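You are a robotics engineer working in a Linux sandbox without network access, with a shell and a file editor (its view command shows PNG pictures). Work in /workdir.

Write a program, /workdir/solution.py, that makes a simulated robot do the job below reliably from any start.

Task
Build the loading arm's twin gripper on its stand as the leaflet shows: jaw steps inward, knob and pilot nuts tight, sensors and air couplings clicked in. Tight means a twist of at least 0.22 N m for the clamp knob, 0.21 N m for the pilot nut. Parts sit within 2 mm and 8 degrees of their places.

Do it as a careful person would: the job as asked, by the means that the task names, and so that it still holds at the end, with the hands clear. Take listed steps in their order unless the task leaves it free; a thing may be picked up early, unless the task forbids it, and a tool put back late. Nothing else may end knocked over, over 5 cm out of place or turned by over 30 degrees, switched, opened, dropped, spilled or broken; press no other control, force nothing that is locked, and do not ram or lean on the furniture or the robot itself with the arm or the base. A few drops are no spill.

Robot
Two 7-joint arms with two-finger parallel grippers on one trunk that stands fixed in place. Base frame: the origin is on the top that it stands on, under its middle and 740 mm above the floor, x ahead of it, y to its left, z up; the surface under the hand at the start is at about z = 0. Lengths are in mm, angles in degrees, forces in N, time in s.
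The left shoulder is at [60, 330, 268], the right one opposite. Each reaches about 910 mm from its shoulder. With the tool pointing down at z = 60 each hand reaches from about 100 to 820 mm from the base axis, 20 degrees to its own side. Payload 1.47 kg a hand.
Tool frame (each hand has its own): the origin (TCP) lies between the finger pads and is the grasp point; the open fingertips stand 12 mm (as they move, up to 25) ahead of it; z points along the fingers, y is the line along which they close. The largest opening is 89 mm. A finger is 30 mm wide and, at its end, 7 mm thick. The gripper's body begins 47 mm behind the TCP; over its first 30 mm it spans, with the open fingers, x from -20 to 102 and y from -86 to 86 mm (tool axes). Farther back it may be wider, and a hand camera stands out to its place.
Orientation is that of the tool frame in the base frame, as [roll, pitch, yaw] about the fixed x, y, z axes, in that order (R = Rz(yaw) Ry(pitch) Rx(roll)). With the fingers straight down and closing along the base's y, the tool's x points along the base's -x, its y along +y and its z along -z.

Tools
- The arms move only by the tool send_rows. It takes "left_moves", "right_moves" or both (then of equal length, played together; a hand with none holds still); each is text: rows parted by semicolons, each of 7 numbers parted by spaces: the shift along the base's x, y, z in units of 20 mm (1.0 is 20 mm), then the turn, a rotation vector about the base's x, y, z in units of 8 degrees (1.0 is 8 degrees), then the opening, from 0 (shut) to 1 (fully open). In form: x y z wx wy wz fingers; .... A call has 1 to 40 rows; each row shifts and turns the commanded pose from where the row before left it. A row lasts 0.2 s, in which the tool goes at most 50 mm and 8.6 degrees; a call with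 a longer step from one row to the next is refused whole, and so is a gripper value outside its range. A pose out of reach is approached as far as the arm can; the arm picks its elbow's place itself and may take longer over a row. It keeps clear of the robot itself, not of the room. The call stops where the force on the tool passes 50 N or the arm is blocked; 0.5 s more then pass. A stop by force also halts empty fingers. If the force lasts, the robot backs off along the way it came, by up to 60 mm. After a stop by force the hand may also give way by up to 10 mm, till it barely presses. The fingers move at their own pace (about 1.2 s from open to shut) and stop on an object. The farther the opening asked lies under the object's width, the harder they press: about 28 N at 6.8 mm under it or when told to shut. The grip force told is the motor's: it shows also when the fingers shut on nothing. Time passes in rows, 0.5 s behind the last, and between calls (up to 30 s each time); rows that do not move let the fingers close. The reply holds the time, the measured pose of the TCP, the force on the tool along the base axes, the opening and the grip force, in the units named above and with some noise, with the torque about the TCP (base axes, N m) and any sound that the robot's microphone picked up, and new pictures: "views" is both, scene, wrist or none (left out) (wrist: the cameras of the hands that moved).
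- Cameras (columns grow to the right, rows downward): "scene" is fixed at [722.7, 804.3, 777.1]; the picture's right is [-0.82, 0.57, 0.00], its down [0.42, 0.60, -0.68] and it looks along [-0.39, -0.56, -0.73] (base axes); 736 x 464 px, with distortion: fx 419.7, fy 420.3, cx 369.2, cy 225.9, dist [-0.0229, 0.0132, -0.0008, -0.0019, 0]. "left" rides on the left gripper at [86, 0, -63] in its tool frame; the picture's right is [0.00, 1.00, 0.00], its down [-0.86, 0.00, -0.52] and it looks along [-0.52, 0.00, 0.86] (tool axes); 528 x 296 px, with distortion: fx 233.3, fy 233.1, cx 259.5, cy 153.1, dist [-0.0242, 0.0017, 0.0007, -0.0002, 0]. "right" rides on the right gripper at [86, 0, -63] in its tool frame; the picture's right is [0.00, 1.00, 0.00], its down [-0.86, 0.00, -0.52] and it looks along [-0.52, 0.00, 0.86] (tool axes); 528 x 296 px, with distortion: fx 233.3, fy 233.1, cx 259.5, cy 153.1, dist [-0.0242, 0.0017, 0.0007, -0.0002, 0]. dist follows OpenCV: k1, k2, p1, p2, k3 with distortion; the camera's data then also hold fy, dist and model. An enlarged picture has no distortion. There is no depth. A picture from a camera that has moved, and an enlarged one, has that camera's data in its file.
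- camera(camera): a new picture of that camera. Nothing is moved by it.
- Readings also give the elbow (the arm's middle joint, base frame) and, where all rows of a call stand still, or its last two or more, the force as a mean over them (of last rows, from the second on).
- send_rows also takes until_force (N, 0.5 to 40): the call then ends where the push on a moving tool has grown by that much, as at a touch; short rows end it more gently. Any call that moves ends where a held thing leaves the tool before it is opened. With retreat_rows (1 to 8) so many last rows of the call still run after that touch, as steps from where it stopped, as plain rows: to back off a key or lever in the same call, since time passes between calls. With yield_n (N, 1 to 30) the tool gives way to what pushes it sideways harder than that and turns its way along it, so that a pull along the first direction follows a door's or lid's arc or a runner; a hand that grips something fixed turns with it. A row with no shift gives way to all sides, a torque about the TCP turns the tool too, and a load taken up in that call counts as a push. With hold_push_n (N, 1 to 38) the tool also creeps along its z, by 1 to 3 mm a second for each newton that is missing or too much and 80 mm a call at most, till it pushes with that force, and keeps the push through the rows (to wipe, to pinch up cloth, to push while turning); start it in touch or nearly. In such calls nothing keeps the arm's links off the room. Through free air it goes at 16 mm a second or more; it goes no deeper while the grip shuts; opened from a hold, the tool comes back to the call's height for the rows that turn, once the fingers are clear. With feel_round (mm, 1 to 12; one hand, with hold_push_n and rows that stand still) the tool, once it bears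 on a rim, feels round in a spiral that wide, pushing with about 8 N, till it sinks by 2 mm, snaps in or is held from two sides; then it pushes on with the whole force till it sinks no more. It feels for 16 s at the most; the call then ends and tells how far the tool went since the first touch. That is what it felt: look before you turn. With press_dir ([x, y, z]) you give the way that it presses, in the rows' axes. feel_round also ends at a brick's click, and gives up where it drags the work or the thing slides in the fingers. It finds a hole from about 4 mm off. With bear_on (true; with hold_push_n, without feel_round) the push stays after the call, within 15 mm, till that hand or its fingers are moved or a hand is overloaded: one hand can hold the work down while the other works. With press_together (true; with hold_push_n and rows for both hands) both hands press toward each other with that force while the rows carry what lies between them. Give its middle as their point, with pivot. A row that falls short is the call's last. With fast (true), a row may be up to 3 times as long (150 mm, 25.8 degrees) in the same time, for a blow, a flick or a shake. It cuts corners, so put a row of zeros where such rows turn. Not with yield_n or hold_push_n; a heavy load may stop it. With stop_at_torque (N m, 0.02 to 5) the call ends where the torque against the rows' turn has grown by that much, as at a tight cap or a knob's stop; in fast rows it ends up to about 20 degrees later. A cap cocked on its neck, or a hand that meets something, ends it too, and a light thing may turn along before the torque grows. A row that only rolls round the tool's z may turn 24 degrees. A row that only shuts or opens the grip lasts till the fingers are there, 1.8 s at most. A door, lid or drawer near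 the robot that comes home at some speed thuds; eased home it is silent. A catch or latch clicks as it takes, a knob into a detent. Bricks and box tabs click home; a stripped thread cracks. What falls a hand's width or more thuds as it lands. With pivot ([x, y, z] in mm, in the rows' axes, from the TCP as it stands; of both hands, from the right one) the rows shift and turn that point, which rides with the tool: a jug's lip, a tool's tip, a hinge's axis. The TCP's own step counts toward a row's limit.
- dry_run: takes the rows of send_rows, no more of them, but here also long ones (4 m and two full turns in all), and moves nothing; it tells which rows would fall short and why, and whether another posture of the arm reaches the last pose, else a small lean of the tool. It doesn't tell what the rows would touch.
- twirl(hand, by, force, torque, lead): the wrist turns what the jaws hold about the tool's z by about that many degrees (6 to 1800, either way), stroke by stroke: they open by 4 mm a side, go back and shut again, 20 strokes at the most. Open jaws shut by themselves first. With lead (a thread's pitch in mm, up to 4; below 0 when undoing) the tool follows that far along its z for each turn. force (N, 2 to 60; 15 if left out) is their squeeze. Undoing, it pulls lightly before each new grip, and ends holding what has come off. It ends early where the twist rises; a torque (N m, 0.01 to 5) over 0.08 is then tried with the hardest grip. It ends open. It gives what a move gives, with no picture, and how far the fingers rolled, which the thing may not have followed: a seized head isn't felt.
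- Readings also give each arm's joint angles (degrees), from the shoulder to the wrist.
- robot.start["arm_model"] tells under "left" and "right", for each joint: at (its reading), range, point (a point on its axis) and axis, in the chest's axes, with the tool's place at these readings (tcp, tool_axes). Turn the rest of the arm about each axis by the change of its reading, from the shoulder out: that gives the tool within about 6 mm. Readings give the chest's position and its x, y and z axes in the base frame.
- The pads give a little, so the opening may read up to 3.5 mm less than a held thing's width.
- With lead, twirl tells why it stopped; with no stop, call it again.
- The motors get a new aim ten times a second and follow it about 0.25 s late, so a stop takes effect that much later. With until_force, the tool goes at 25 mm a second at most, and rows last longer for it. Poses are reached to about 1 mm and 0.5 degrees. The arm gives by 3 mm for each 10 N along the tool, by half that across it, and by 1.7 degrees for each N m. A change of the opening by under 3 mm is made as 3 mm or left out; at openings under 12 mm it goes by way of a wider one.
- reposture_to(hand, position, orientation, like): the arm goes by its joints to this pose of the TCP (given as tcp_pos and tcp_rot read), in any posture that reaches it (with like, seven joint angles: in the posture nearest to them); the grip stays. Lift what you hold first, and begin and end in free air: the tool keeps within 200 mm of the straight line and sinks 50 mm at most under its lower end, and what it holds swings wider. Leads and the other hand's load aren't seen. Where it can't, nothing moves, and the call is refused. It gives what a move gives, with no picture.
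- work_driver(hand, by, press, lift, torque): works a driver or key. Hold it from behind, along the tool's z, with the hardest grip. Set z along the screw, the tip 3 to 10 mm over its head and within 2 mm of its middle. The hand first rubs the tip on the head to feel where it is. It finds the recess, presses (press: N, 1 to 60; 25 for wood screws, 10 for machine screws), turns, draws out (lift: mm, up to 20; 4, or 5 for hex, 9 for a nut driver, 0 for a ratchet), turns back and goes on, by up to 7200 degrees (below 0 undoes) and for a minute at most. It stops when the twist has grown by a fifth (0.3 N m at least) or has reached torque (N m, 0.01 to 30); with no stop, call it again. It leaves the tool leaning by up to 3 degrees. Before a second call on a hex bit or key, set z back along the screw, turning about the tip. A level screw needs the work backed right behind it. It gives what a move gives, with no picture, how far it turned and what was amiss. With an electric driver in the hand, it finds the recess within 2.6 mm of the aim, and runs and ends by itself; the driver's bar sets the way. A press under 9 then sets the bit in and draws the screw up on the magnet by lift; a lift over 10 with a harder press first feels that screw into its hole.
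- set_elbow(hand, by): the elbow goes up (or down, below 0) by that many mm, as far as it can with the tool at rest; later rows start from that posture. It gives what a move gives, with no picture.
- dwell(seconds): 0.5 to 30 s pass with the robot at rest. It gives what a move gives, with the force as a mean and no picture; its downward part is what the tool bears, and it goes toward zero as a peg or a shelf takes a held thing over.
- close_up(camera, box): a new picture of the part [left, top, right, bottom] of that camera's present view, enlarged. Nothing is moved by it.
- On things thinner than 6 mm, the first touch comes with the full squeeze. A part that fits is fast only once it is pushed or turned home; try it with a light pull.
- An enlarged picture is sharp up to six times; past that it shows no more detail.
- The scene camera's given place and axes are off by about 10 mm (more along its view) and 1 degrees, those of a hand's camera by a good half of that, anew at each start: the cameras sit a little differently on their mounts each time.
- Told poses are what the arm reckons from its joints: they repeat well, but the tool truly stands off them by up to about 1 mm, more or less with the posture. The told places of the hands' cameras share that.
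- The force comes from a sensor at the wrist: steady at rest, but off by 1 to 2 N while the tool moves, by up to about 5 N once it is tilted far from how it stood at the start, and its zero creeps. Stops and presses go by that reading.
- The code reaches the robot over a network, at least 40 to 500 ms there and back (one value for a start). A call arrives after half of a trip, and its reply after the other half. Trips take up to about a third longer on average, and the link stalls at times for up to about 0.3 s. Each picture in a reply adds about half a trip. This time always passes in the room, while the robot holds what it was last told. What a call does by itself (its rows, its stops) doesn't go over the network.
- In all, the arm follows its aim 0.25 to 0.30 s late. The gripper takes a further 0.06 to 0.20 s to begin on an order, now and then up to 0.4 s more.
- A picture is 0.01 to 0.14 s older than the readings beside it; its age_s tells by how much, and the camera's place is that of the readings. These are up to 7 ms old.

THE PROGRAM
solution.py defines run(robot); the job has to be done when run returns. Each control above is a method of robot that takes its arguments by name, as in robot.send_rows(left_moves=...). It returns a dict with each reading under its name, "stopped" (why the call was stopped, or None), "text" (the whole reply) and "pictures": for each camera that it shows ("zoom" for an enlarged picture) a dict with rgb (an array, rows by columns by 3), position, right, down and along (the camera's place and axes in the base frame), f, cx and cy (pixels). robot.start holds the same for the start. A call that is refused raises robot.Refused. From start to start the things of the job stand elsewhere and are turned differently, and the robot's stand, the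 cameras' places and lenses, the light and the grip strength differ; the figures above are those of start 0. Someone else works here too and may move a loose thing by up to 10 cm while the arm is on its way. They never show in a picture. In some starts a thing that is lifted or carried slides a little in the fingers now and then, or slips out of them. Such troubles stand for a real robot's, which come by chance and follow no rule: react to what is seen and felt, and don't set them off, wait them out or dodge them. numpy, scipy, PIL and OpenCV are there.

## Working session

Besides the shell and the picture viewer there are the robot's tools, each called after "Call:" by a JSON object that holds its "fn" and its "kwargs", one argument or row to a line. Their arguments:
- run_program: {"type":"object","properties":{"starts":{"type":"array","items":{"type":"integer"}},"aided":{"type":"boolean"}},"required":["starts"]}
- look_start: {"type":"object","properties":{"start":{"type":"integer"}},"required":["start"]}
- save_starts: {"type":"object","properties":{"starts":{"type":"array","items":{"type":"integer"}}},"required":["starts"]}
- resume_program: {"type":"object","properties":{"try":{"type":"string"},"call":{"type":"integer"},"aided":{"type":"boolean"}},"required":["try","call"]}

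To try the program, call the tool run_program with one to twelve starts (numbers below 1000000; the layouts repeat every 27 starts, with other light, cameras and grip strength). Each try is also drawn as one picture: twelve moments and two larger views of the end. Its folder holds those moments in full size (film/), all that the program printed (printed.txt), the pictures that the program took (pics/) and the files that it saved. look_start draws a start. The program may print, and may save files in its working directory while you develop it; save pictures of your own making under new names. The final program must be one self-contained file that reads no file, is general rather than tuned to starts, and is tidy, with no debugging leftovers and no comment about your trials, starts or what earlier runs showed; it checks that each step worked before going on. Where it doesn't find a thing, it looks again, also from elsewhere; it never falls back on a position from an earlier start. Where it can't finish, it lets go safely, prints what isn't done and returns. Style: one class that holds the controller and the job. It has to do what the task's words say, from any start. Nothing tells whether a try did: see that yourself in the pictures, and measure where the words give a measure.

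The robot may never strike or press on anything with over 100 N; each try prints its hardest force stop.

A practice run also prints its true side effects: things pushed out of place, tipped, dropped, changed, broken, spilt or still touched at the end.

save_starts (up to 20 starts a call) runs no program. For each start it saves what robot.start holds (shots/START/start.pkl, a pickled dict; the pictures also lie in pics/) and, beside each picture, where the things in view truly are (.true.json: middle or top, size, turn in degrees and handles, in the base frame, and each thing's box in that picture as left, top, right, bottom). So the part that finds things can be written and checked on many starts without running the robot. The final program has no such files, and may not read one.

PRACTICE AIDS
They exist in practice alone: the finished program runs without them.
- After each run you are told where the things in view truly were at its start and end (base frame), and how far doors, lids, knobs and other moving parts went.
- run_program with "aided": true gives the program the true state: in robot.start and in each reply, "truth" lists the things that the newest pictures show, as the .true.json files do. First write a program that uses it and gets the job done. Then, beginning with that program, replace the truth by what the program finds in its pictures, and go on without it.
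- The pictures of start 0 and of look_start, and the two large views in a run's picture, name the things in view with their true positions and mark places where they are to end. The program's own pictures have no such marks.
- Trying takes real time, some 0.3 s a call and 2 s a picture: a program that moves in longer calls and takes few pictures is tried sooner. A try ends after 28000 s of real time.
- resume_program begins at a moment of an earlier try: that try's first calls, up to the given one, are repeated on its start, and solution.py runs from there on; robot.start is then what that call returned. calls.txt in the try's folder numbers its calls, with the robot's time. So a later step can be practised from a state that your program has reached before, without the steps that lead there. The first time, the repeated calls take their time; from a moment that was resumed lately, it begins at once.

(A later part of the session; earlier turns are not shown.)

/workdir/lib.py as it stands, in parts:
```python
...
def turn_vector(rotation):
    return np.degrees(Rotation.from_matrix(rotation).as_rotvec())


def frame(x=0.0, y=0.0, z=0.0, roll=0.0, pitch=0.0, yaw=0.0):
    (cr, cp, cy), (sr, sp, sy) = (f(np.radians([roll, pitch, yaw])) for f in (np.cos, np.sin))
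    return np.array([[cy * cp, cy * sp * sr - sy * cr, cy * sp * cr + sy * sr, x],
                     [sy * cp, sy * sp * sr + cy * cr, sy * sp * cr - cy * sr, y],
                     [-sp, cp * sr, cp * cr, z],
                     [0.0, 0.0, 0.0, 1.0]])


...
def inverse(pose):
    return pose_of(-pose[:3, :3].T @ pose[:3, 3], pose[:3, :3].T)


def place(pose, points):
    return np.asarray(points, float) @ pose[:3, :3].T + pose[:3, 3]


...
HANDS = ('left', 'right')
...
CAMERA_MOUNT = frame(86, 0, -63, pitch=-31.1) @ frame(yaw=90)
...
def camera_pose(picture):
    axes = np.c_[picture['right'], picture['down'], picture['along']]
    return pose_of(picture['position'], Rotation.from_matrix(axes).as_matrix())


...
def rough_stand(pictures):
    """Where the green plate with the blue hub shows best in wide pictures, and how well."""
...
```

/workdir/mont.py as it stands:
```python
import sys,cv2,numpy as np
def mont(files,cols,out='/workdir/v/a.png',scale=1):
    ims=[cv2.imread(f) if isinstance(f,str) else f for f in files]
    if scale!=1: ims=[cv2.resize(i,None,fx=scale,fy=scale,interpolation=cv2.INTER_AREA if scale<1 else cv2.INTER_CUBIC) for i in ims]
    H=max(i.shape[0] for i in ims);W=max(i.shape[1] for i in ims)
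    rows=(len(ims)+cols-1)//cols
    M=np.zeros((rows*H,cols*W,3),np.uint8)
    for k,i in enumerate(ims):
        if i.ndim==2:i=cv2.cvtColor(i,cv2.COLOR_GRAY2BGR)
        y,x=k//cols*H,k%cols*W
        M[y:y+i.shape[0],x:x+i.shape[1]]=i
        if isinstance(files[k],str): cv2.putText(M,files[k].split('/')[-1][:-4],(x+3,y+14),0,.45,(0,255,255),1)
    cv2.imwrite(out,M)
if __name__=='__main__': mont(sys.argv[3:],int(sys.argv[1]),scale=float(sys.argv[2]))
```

View /workdir/v/lay.png

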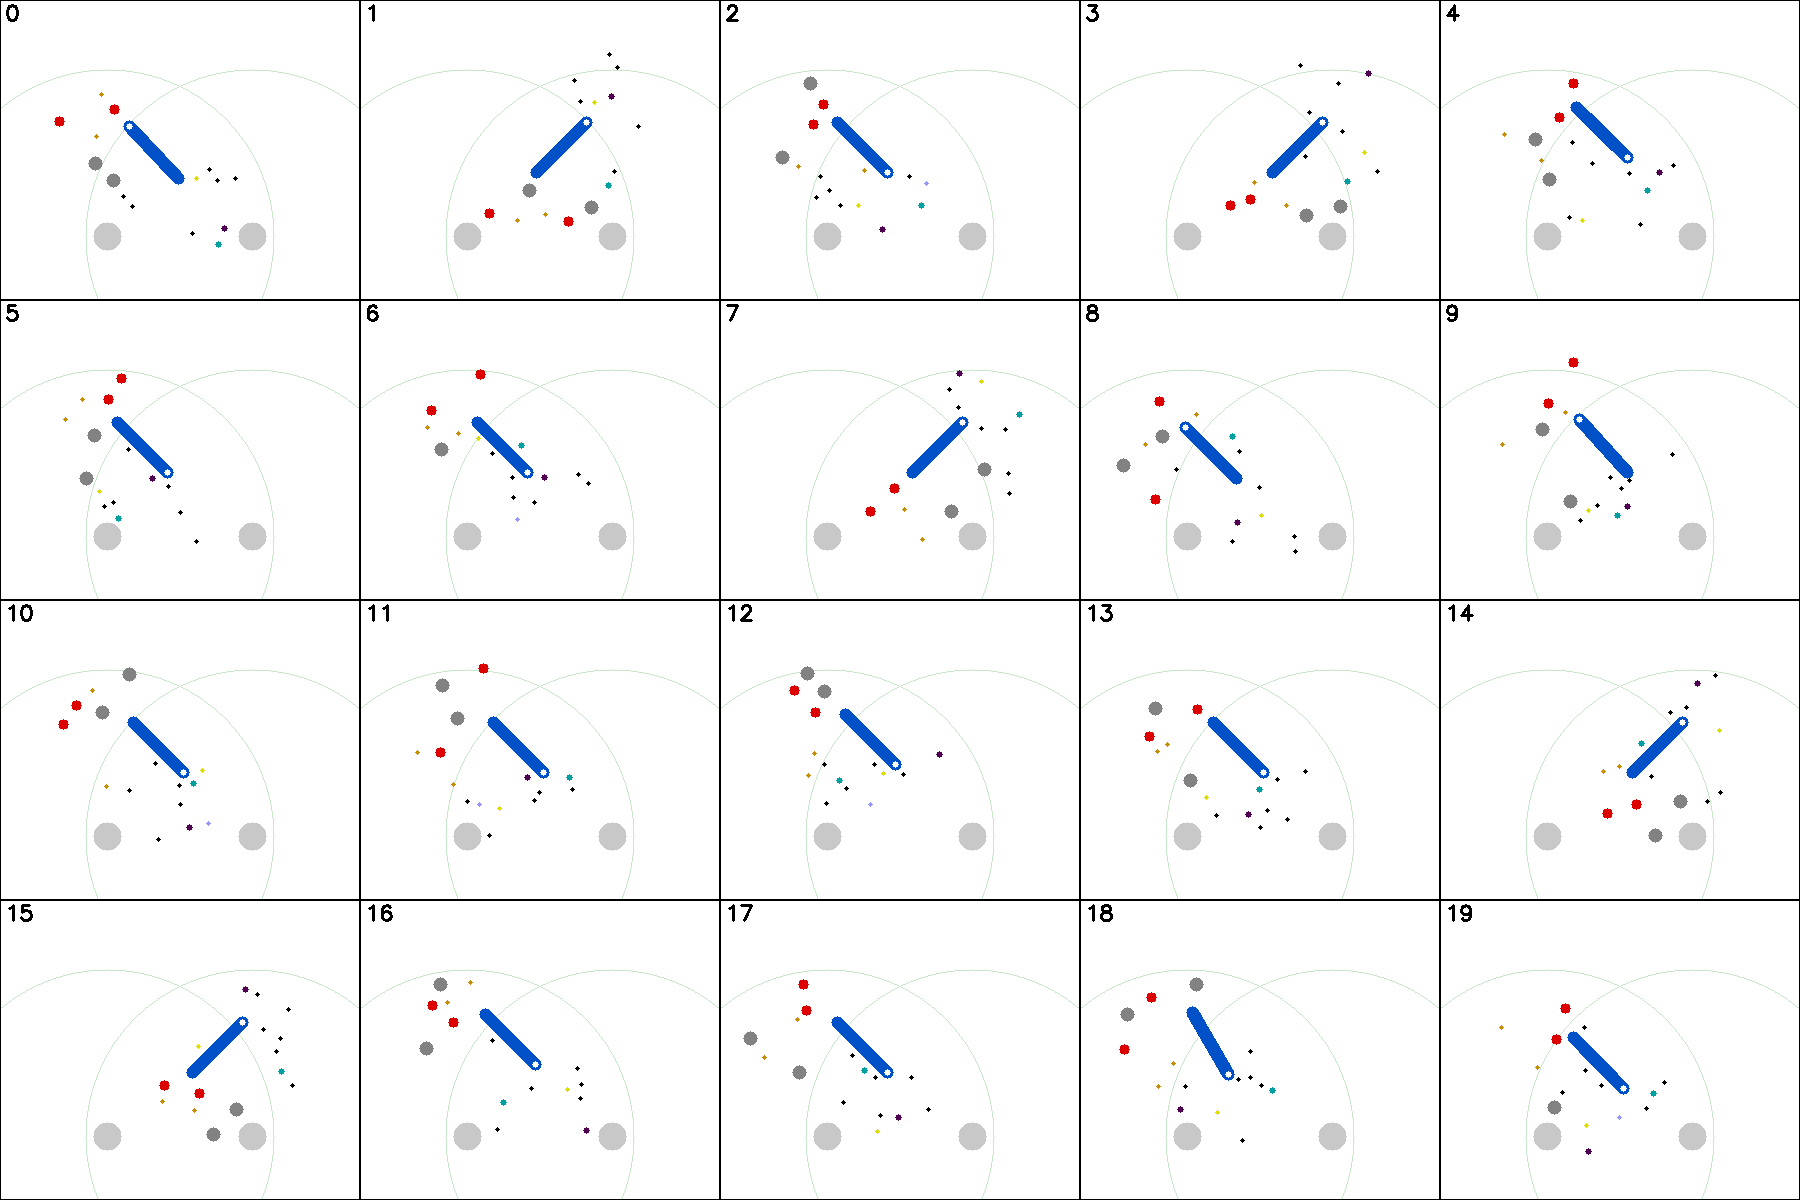

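View /workdir/v/m0.png

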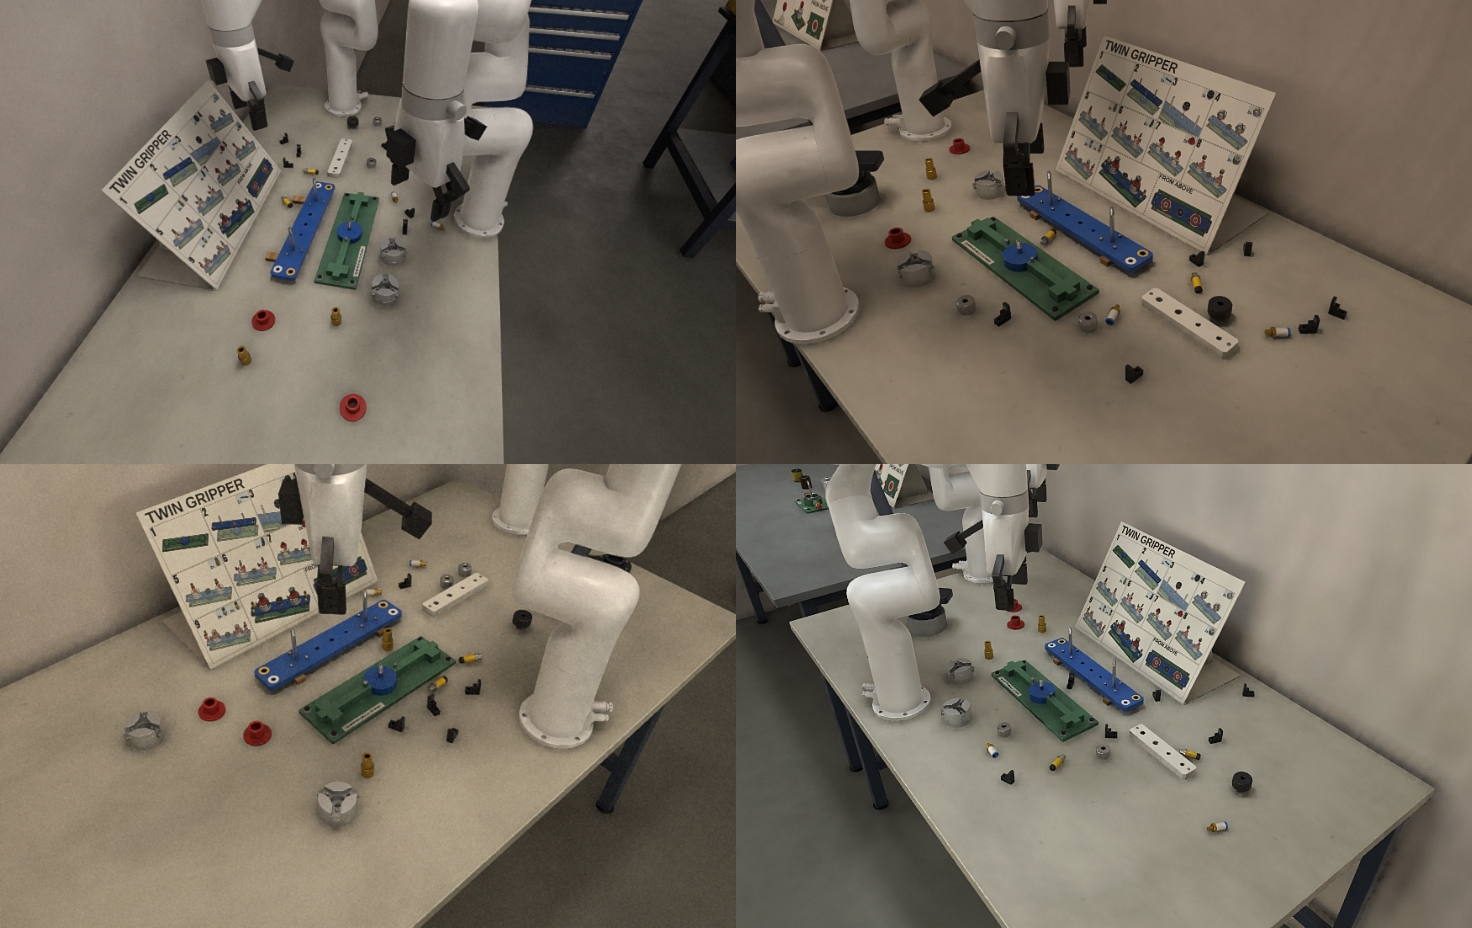

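```bash
cd /workdir; python3 mont.py 3 1 runs/006_start0/{bar_hover,body_pre,body_hover,piston_hover,jaw_pre,jaw_hover,cover_hover,nut_pre,nut_hover}.png; cat runs/006_start0/solution.py | tail -90; cat runs/006_start0/calls.txt | head -20
```

```text
        C=np.array(P)-dist*(R@CAMR[:,2])
        return C-R@CAMP,R
    def zoom(s,h,P,name,k=3):
        p,R=s.pose(h); c=CAMR.T@(R.T@(np.array(P)-p)-CAMP)
        u,v=259.5+233.3*c[0]/c[2],153.1+233.3*c[1]/c[2]
        w,hh=528/k,296/k
        l=min(max(u-w/2,0),528-w);t=min(max(v-hh/2,0),296-hh)
        r=s.r.close_up(camera=h,box=[l,t,l+w,t+hh])
        z=r['pictures']['zoom']; z=dict(z); z['tcp']=(p,R)
        pickle.dump(z,open(name+'.pkl','wb')); cv2.imwrite(name+'.png',z['rgb'][:,:,::-1])
        return r
SH={'left':np.array([60,330,268.]),'right':np.array([60,-330,268.])}
def ik(h,p,R):
    z=R[:,2];S=SH[h];e=np.array([*(p-S)[:2],0.]);e-=z*(e@z);e/=np.linalg.norm(e)
    A,B=np.hypot(52.5,293),np.hypot(77.5,342.5)
    for _ in range(12):
        d=p-247*z-76*e-S;r=np.hypot(*d[:2]);L=np.linalg.norm(d)
        if L>A+B-2 or L<136:return None
        az=np.arctan2(d[1],d[0]);o=np.array([np.cos(az),np.sin(az),0])
        t=np.arctan2(r,d[2]);t1=t-np.arccos((A*A+L*L-B*B)/(2*A*L));t2=t+np.arccos((B*B+L*L-A*A)/(2*B*L))
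        j2=t1-np.arctan2(52.5,293);tf=t2+np.arctan2(77.5,342.5)
        f=np.sin(tf)*o+[0,0,np.cos(tf)]
        e2=f-(f@z)*z;e2/=np.linalg.norm(e2);e=e+e2;e/=np.linalg.norm(e)
    n=np.cross(f,z);n/=np.linalg.norm(n);y=np.array([-o[1],o[0],0])
    j5=np.arctan2(np.cross(y,n)@f,y@n);j7=np.arctan2(np.cross(e,R[:,0])@z,e@R[:,0])
    sg=1 if h=='right' else -1
    return np.degrees([sg*az,j2,0,tf-j2,sg*j5,np.arccos(f@z),sg*j7])
def go(x,h,p,R):
    q=ik(h,np.array(p,float),R)
    r=x.upd(x.r.reposture_to(hand=h,position=list(map(float,p)),orientation=list(Rot.from_matrix(R).as_euler('xyz',degrees=True)),like=list(q)))
    print('rep',h,np.round(p),q.round(),r[h+'_joint angles'],r['stopped'],r['t'],np.round(x.pose(h)[0]-p,1))
def F(p,a): 
    T=np.eye(4);T[:3,:3]=Rz(a);T[:3,3]=p;return T
def ap(T,p): return T[:3,:3]@np.array(p,float)+T[:3,3]
def run(robot):
    x=X(robot);h='left'
    def rep(tag):
        r=x.last;print(tag,r['t'],r[h+'_tcp_pos'],r[h+'_tcp_rot'],'F',r[h+'_contact_force'],'T',r[h+'_torque'],'w',r[h+'_width'],r[h+'_grasp_force'],r['stopped'],[l for l in r['text'].split('\n') if not l.startswith(('t:','left_','right_','chest'))])
    def exact(p,R,n=3):
        for i in range(n):
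            x.move(h,p,R,tail=1)
            if np.linalg.norm(x.pose(h)[0]-p)<.25: break
    go(x,'right',[200,-600,400],Rz(120)@DOWN)
    go(x,'left',[330,250,330],Rz(150)@DOWN)
    S=F([367,197,0],-135)@F([-2.1,-1.11,0],.14);B=F([445,119,12],43)@F([1.09,1.57,0],-.05)
    G=Rz(0)@rv([0,10,0])@DOWN
    x.move(h,ap(B,[0,0,140]),B[:3,:3]@G,g=.82)
    exact(ap(B,[0,0,60]),B[:3,:3]@G,6)
    for i in range(3): x.rows(h,[0,0,0],[0,0,0]);rep('still')
    for i in range(3): x.rows(h,[0.3,0,0],[0,0,0]);rep('0.3')
    exact(ap(B,[0,0,22]),B[:3,:3]@G)
    x.rows(h,[0,0,0],[0,0,0],g=0);rep('grip')
    p,R=x.pose(h);Hd=np.eye(4);Hd[:3,:3]=R;Hd[:3,3]=p
    rel=np.linalg.inv(B)@Hd
    x.move(h,p+[0,0,110],R);rep('lift')
    x.move(h,ap(S,[0,0,150]),Rz(90)@R);rep('turn')
    T=S@F([0,0,28],0)@rel
    x.move(h,T[:3,3]+[0,0,80],T[:3,:3])
    exact(T[:3,3]+[0,0,36],T[:3,:3]);rep('hover')
    x.zoom(h,ap(S,[0,0,60]),'bar_hover',1)
    x.rows(h,[0,0,-40],[0,0,0],n=10,until_force=8);rep('down');print('want',T[:3,3])
    x.upd(robot.dwell(seconds=.5));rep('dwell')
    x.rows(h,[0,0,0],[0,0,0],g=.8);rep('open')
    x.rows(h,[0,0,120],[0,0,0]);rep('up')
    x.zoom(h,ap(S,[0,0,40]),'bar_done',1.3)
    def peg(name,src,yaw0,gz,w,dst,yaw1,lift,entry,force=8):
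        R=Rz(yaw0)@DOWN
        x.move(h,[*src,200],R,g=(w+12)/89)
        exact([*src,gz+50],R);x.zoom(h,[*src,10],name+'_pre',3)
        exact([*src,gz],R)
        x.rows(h,[0,0,0],[0,0,0],g=0);rep('grip '+name)
        off=x.pose(h)[0]-[*src,0]
        x.rows(h,[0,0,200-gz],[0,0,0]);rep('lift')
        R=Rz(yaw1)@DOWN;p=dst+Rz(yaw1-yaw0)@off
        x.move(h,[*p[:2],200],R)
        exact(p+[0,0,entry+8],R);rep('hover');x.zoom(h,dst+[0,0,entry+8],name+'_hover',2.5)
        x.rows(h,[0,0,-entry-11],[0,0,0],n=int(entry/4)+3,until_force=force);rep('down');print('want',p)
        x.upd(robot.dwell(seconds=.5));rep('dwell')
    def rel_(w):
        x.rows(h,[0,0,0],[0,0,0],g=(w+8)/89);rep('open')
        x.rows(h,[0,0,200-x.pose(h)[0][2]],[0,0,0]);rep('up')
    peg('body',[392.8,381.4],173.5,42,58,ap(S,[85,0,40]),-134.86+90+180,0,74);rel_(58)
    peg('piston',[516,382.5],150,50,16,ap(S,[85,0,52]),135,0,62);rel_(16)
    j=ap(F([366,-135,0],-35),[-.87+8,1.11,0])
    peg('jaw',j[:2],145,37,12,ap(S,[85,25.1+8,65.2]),135.14,0,12);rel_(12)
    peg('cover',[582.4,548.8],180,32,26,ap(S,[85,0,75.5]),135,0,39);rel_(26)
    peg('nut',[164.6,-3.6],110,29,27,ap(S,[85,0,99.5]),135,0,15,5)
    for i in range(3):
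        x.upd(robot.twirl(hand=h,by=360,force=15,torque=.3,lead=1.25));rep('twirl')
    x.zoom(h,ap(S,[85,0,100]),'nut_done',2.5)
1 2.2 s reposture_to
2 6.5 s reposture_to
3 10.0 s send_rows
4 11.7 s send_rows
5 13.1 s send_rows
6 14.6 s send_rows
7 16.0 s send_rows
8 17.4 s send_rows
9 18.9 s send_rows
10 20.1 s send_rows
11 21.4 s send_rows
12 22.6 s send_rows
13 23.8 s send_rows
14 25.0 s send_rows
15 26.2 s send_rows
16 27.6 s send_rows
17 29.0 s send_rows
18 30.5 s send_rows
19 32.8 s send_rows
20 35.2 s send_rows
```

View /workdir/v/a.png

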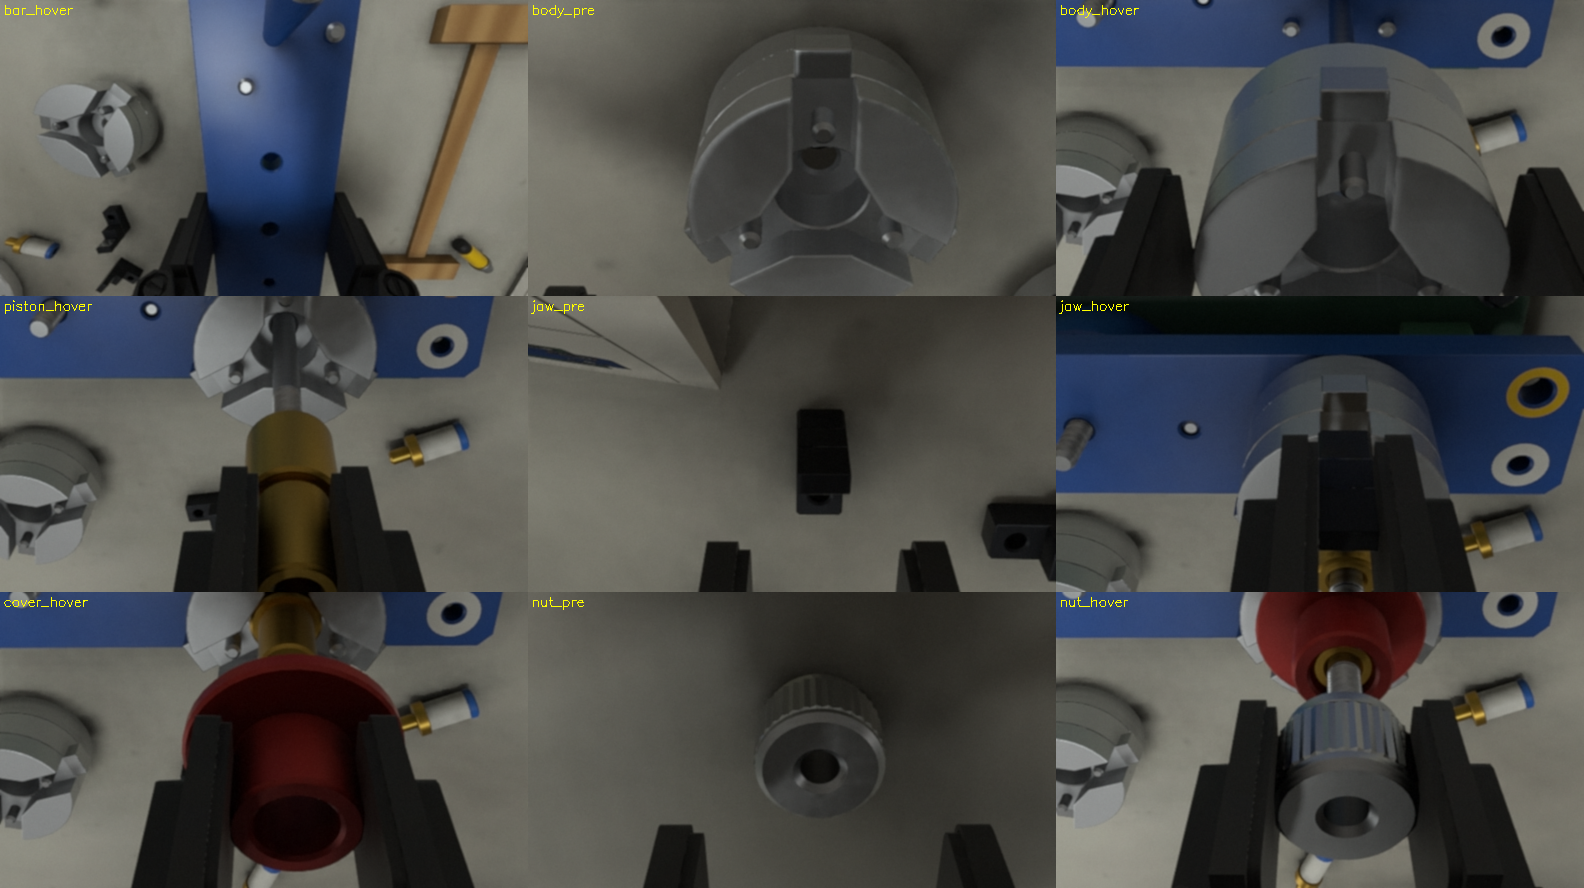

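```bash
cd /workdir; cat > t.py <<'E'
from lib import *
import pickle
np.set_printoptions(precision=1,suppress=True,linewidth=200)
for s in range(20):
    st=pickle.load(open(f'shots/{s}/start.pkl','rb'))
    S,sc=rough_stand([st['pictures']['scene']])
    out=[]
    for h in HANDS:
        T=frame(*st[h+'_tcp_pos'],*st[h+'_tcp_rot']);p=st['pictures'][h]
        M=inverse(T)@camera_pose(p)
        out+= [M[:3,3],turn_vector(M[:3,:3]@CAMERA_MOUNT[:3,:3].T),round(p['f']),place(inverse(S),T[:3,3]),st[h+'_joint angles'][6]]
    print(s,*out)
print(st.keys());print(p.keys(),p['right'],p['position'])
E
python3 t.py; cat runs/006_start0/printed.txt | cut -c1-260 | sed -n 18,50p
```

```text
0 [ 85.7   1.3 -62.7] [ 0.1 -0.  -0. ] 233 [-166.5 -148.5  337.4] 144.9 [ 86.3   1.2 -62.4] [ 0.1 -0.1 -0. ] 233 [ 56.7 223.7 299.3] -138.1
1 [ 85.2   0.8 -62.8] [-0. -0. -0.] 233 [-85.8 202.4 312.7] -140.8 [ 85.5   0.7 -62.4] [-0.  -0.1 -0. ] 233 [ 189.7 -117.9  324.2] 150.9
2 [ 84.9   1.3 -63.1] [-0.  -0.   0.1] 233 [-179.7 -104.3  367.4] 148.3 [ 85.7   1.2 -62.1] [-0.  -0.   0.1] 233 [125.  166.9 355.4] -131.0
3 [ 85.6   1.4 -63.1] [ 0.1  0.1 -0. ] 233 [-190.2  159.5  367.9] -125.7 [ 85.7   1.2 -62.3] [0.1 0.1 0.1] 233 [109.5 -81.  351.3] 146.5
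4 [ 86.5  -1.  -63. ] [ 0.  -0.1 -0. ] 233 [-89.4 -32.7 312.1] -148.5 [ 86.7  -1.2 -62.2] [ 0.  -0.1 -0. ] 233 [ 94.3 245.2 313.5] -142.7
5 [ 85.3  -1.7 -62.6] [ 0.1 -0.1 -0.1] 233 [-73.6 -66.3 330.9] 149.9 [ 85.2  -0.9 -62. ] [-0.  -0.1 -0. ] 233 [106.4 245.  300.3] -138.0
6 [ 86.6   0.8 -63. ] [ 0.1  0.  -0. ] 233 [-118.     8.7  283. ] -151.9 [ 87.    0.1 -62.4] [ 0.  0. -0.] 233 [192.5 256.7 332.4] -138.7
7 [ 87.5   0.9 -63. ] [-0. -0. -0.] 233 [-136.5  197.9  280.9] -130.5 [ 87.4   0.8 -62.1] [ 0. -0. -0.] 233 [141.  -61.5 310.7] 149.4
8 [ 85.7   0.5 -62.2] [ 0.1 -0.1  0.1] 233 [-203.2  -76.9  342.8] 155.4 [ 85.2   0.6 -62.1] [ 0.1 -0.   0.1] 233 [168.6 240.2 299.6] -137.7
9 [ 87.5  -0.8 -62.8] [ 0.1 -0.1 -0. ] 233 [ 33.1  30.1 362.9] -142.9 [ 87.3  -1.  -62.3] [ 0.1 -0.1 -0. ] 233 [252.2 262.5 336.2] -138.9
10 [ 87.4   0.2 -62.8] [-0.  -0.  -0.1] 233 [-189.9  -94.2  334.2] 161.4 [ 87.5  -0.2 -62.2] [-0.  -0.1 -0.1] 233 [ 60.2 287.9 302.8] -142.5
11 [ 87.4  -0.7 -63. ] [ 0.1 -0.1 -0. ] 233 [-172.4 -146.7  366.4] 146.4 [ 86.8  -0.9 -62.2] [ 0.1 -0.1 -0. ] 233 [ 35.8 215.5 276. ] -137.6
12 [ 87.1   1.3 -62.4] [ 0.  -0.  -0.1] 233 [-98.7 -76.2 281.2] 157.8 [ 85.2   1.3 -58.7] [-0.1 -0.1 -0.1] 233 [162.9 162.6 288. ] -132.1
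13 [ 87.   -1.  -62.7] [ 0.1  0.  -0.1] 233 [-63.7 -45.3 338.9] -160.4 [ 86.8  -1.1 -62. ] [ 0.  0. -0.] 233 [175.2 202.  318.6] -141.2
14 [ 87.4   0.1 -63. ] [-0.1 -0.   0. ] 233 [-227.3  117.9  367.9] -124.8 [ 87.3  -0.2 -62.4] [-0.1  0.  -0. ] 233 [  80.  -161.8  360.9] 141.5
15 [ 87.1  -0.8 -62.6] [-0.1 -0.   0. ] 233 [-71.1 168.5 265.1] -131.9 [ 86.9  -0.8 -62.6] [-0.1  0.  -0. ] 233 [ 182.6 -143.8  283.9] 141.9
16 [ 84.6  -0.1 -63.1] [-0.  -0.1  0. ] 233 [ -6.8 -35.2 305.4] -154.1 [ 84.7   0.2 -62.1] [-0.  -0.1 -0. ] 233 [227.4 206.3 352.9] -141.8
17 [ 85.6  -1.1 -62.7] [-0. -0.  0.] 233 [-149.1 -195.9  315.8] 138.5 [ 85.5  -0.9 -62.3] [-0.1 -0.  -0. ] 233 [180.  118.4 367.9] -124.3
18 [ 84.8   0.6 -63. ] [ 0.   0.1 -0. ] 233 [-201.9 -212.1  367.8] 140.8 [ 85.2   0.9 -62.2] [0.  0.1 0. ] 233 [110.  241.1 321.6] -138.1
19 [ 84.9  -1.  -63.1] [-0.1  0.   0. ] 233 [-198.4  -76.7  291.7] 162.8 [ 84.4  -0.9 -62. ] [-0.1 -0.   0.1] 233 [ 13.6 235.6 288.2] -138.4
dict_keys(['stopped', 'text', 't', 'left_tcp_pos', 'left_tcp_rot', 'left_contact_force', 'left_torque', 'left_width', 'left_grasp_force', 'left_joint angles', 'left_elbow', 'right_tcp_pos', 'right_tcp_rot', 'right_contact_force', 'right_torque', 'right_width', 'right_grasp_force', 'right_joint angles', 'right_elbow', 'chest position', 'chest axes', 'pictures', 'arm_model'])
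dict_keys(['position', 'right', 'down', 'along', 'f', 'cx', 'cy', 'fy', 'dist', 'model', 'age_s', 'rgb']) [0. 1. 0.] [378.1   9.9 350.2]
move left [444.7 120.9  34. ] err [ 1.  -0.5 -0.1] [-0.01 -0.28 -0.02] None [37.9, 16.8, -12.2, 131.5, 21.2, 37.4, -128.6] [0.3, -0.1, 0.1] 30.5
grip 32.8 [445.6, 120.5, 33.7] [180.0, -9.8, -137.1] F [0.2, 0.0, 0.0] T [-0.04, 0.11, -0.03] w 58.0 27.4 None ["left joints allow a turn about the tool's z of: [50.0, -330.0]", 'stops so far: 1, the hardest at 53 N']
move left [445.6 120.5 143.7] err [ 0.  -0.5  1.4] [-0.07 -0.07  0.02] None [38.0, 3.1, -13.5, 127.4, 12.2, 54.0, -120.1] [0.0, -0.3, -6.3] 35.2
lift 35.2 [445.6, 120.0, 145.1] [-179.9, -9.8, -137.1] F [0.0, -0.3, -6.3] T [0.03, 0.0, -0.01] w 58.0 27.9 None ["left joints allow a turn about the tool's z of: [50.0, -290.0]", 'stops so far: 1, the hardest at 53 N']
move left [367.7 199.3 150. ] err [-0.8 -0.4 -1.2] [ 0.07 -0.07  0.22] None [24.3, -26.9, -3.2, 159.0, 4.2, 39.0, -28.6] [-0.3, -0.8, -6.2] 38.7
turn 38.7 [366.9, 198.9, 148.8] [-179.9, -9.8, -46.9] F [-0.3, -0.8, -6.2] T [0.1, -0.01, 0.03] w 58.0 27.5 None ["left joints allow a turn about the tool's z of: [200.0, -250.0]", 'stops so far: 1, the hardest at 53 N']
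move left [366.8 199.6 129.7] err [-0.2  1.5  0. ] [ 0.    0.   -0.29] None [-0.8, -22.9, 29.3, 155.9, 2.6, 41.2, 69.8] [-0.2, 0.4, -6.4] 42.9
move left [366.8 199.6  85.7] err [-0.  -0.2  0.2] [-0.07  0.07  0.21] None [-4.3, -15.0, 33.2, 158.3, -2.2, 31.5, 75.3] [-0.2, 0.3, -6.3] 44.2
move left [366.8 199.6  85.7] err [-0.  -0.2  0.1] [-0.07  0.07  0.21] None [-4.3, -15.0, 33.2, 158.3, -2.3, 31.5, 75.4] [-0.2, 0.4, -6.3] 45.7
hover 45.7 [366.8, 199.4, 85.8] [-180.0, -9.7, 45.3] F [-0.2, 0.4, -6.3] T [-0.06, -0.03, -0.01] w 58.0 28.0 None ["left joints allow a turn about the tool's z of: [260.0, -150.0]", 'stops so far: 1, the hardest at 53 N']
down 48.2 [367.0, 199.0, 77.1] [179.9, -9.7, 45.3] F [-0.3, -0.7, -6.0] T [-0.06, -0.06, -0.01] w 58.0 27.6 stopped in row 4 (left hand): the force on the tool changed by as much as was asked; the commanded pose now lies on the row's line, as far along as the 
want [366.81214737 199.62774849  49.7       ]
dwell 49.7 [367.0, 199.0, 77.1] [179.9, -9.7, 45.3] F [-0.4, -0.4, -5.7] T [-0.06, -0.06, 0.0] w 58.0 27.7 None ['stops so far: 1, the hardest at 53 N']
open 51.1 [367.0, 199.3, 76.8] [179.9, -9.7, 45.3] F [-0.3, 0.2, -0.3] T [-0.04, -0.04, -0.02] w 70.8 0.0 None ["left joints allow a turn about the tool's z of: [260.0, -150.0]", 'stops so far: 1, the hardest at 53 N']
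up 52.6 [366.0, 199.9, 196.1] [179.8, -9.8, 45.2] F [-0.4, 0.2, -0.1] T [-0.03, -0.05, 0.0] w 70.8 0.0 None ["left joints allow a turn about the tool's z of: [300.0, -140.0]", 'stops so far: 1, the hardest at 53 N']
move left [392.8 381.4 200. ] err [ 0.6 -0.4  0.6] [-0.12 -0.19 -0.  ] None [1.3, -24.7, -9.4, 145.2, -4.4, 59.2, -11.5] [-0.2, -0.4, -0.3] 55.9
move left [392.8 381.4  92. ] err [-0.4 -0.3 -0.1] [ 0.3  -0.03  0.1 ] None [1.5, -11.9, -10.5, 154.6, -4.0, 37.1, -12.0] [-0.1, -0.1, -0.2] 57.8
move left [392.8 381.4  92. ] err [0.3 0.4 0.1] [-0.18  0.22  0.1 ] None [1.6, -11.6, -10.9, 154.2, -3.4, 37.4, -12.8] [-0.2, -0.3, -0.4] 59.2
move left [392.8 381.4  92. ] err [ 0.   0.3 -0.1] [ 0.3  -0.04 -0.4 ] None [1.5, -11.8, -10.7, 154.6, -4.0, 37.0, -12.6] [-0.2, -0.1, -0.2] 60.6
move left [392.8 381.4  42. ] err [ 0.   0.2 -0.1] [-0.19  0.12  0.1 ] None [2.3, -2.2, -11.3, 156.1, -0.7, 26.1, -14.7] [-0.2, 0.0, -0.2] 62.8
grip body 64.9 [392.9, 381.5, 42.2] [179.9, 0.1, -6.4] F [0.0, 0.5, -0.3] T [-0.05, -0.05, 0.02] w 64.8 27.0 None ["left joints allow a turn about the tool's z of: [160.0, -190.0]", 'stops so far: 1, the hardest at 53 N']
lift 66.9 [392.2, 381.1, 199.4] [179.9, 0.1, -6.4] F [-0.2, 0.1, -2.4] T [-0.04, -0.03, 0.01] w 64.8 27.0 None ["left joints allow a turn about the tool's z of: [210.0, -250.0]", 'stops so far: 1, the hardest at 53 N']
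move left [307.9 139.  200. ] err [1.6 0.5 1. ] [-0.35 -0.07 -0.04] None [25.3, -30.2, 10.9, 149.1, 6.6, 60.6, -13.4] [0.1, 0.0, -2.5] 69.9
move left [307.9 139.  164.2] err [-0.6 -0.1 -0.3] [ 0.28  0.   -0.04] None [25.4, -27.1, 12.2, 153.1, 6.6, 53.8, -12.5] [0.1, 0.1, -2.3] 71.3
move left [307.9 139.  164.2] err [-0.1 -0.5 -0.6] [-0.35 -0.07 -0.14] None [25.5, -27.2, 11.8, 153.4, 7.1, 53.2, -13.1] [0.2, 0.3, -2.3] 73.5
move left [307.9 139.  164.2] err [ 0.  -0.5  0.2] [0.28 0.   0.46] None [25.3, -26.9, 12.3, 152.9, 6.6, 53.8, -12.1] [-0.2, 0.4, -2.3] 74.8
hover 74.8 [307.9, 138.5, 164.4] [-179.8, 0.2, -44.4] F [-0.2, 0.4, -2.3] T [-0.06, -0.04, 0.01] w 64.8 26.7 None ["left joints allow a turn about the tool's z of: [220.0, -230.0]", 'stops so far: 1, the hardest at 53 N']
down 81.1 [307.2, 138.6, 82.3] [-179.8, 0.2, -44.4] F [0.0, -0.1, -2.0] T [-0.03, -0.02, 0.01] w 64.8 26.6 stopped in row 21 (left hand): the force on the tool changed by as much as was asked; the commanded pose now lies on the row's line, as far along as the 
want [307.8834733  139.03540661  82.2       ]
dwell 82.6 [307.3, 138.5, 82.5] [-179.8, 0.2, -44.4] F [-0.2, 0.1, -2.1] T [-0.02, -0.02, 0.0] w 64.8 27.0 None ['stops so far: 1, the hardest at 53 N']
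open 84.4 [307.7, 138.5, 81.7] [-179.8, 0.2, -44.4] F [0.0, 0.1, -0.3] T [-0.03, 0.0, 0.01] w 66.0 0.1 None ["left joints allow a turn about the tool's z of: [210.0, -230.0]", 'stops so far: 1, the hardest at 53 N']
up 86.0 [307.5, 139.6, 200.5] [-179.8, 0.0, -44.4] F [0.1, 0.3, -0.3] T [-0.04, 0.02, 0.02] w 66.0 0.1 None ["left joints allow a turn about the tool's z of: [230.0, -230.0]", 'stops so far: 1, the hardest at 53 N']
move left [516.  382.5 200. ] err [ 0.3 -0.9  0.3] [-0.07  0.27 -0.5 ] None [5.9, -0.1, -12.4, 121.7, 0.0, 58.6, -36.9] [0.0, 0.3, -0.1] 89.4
```

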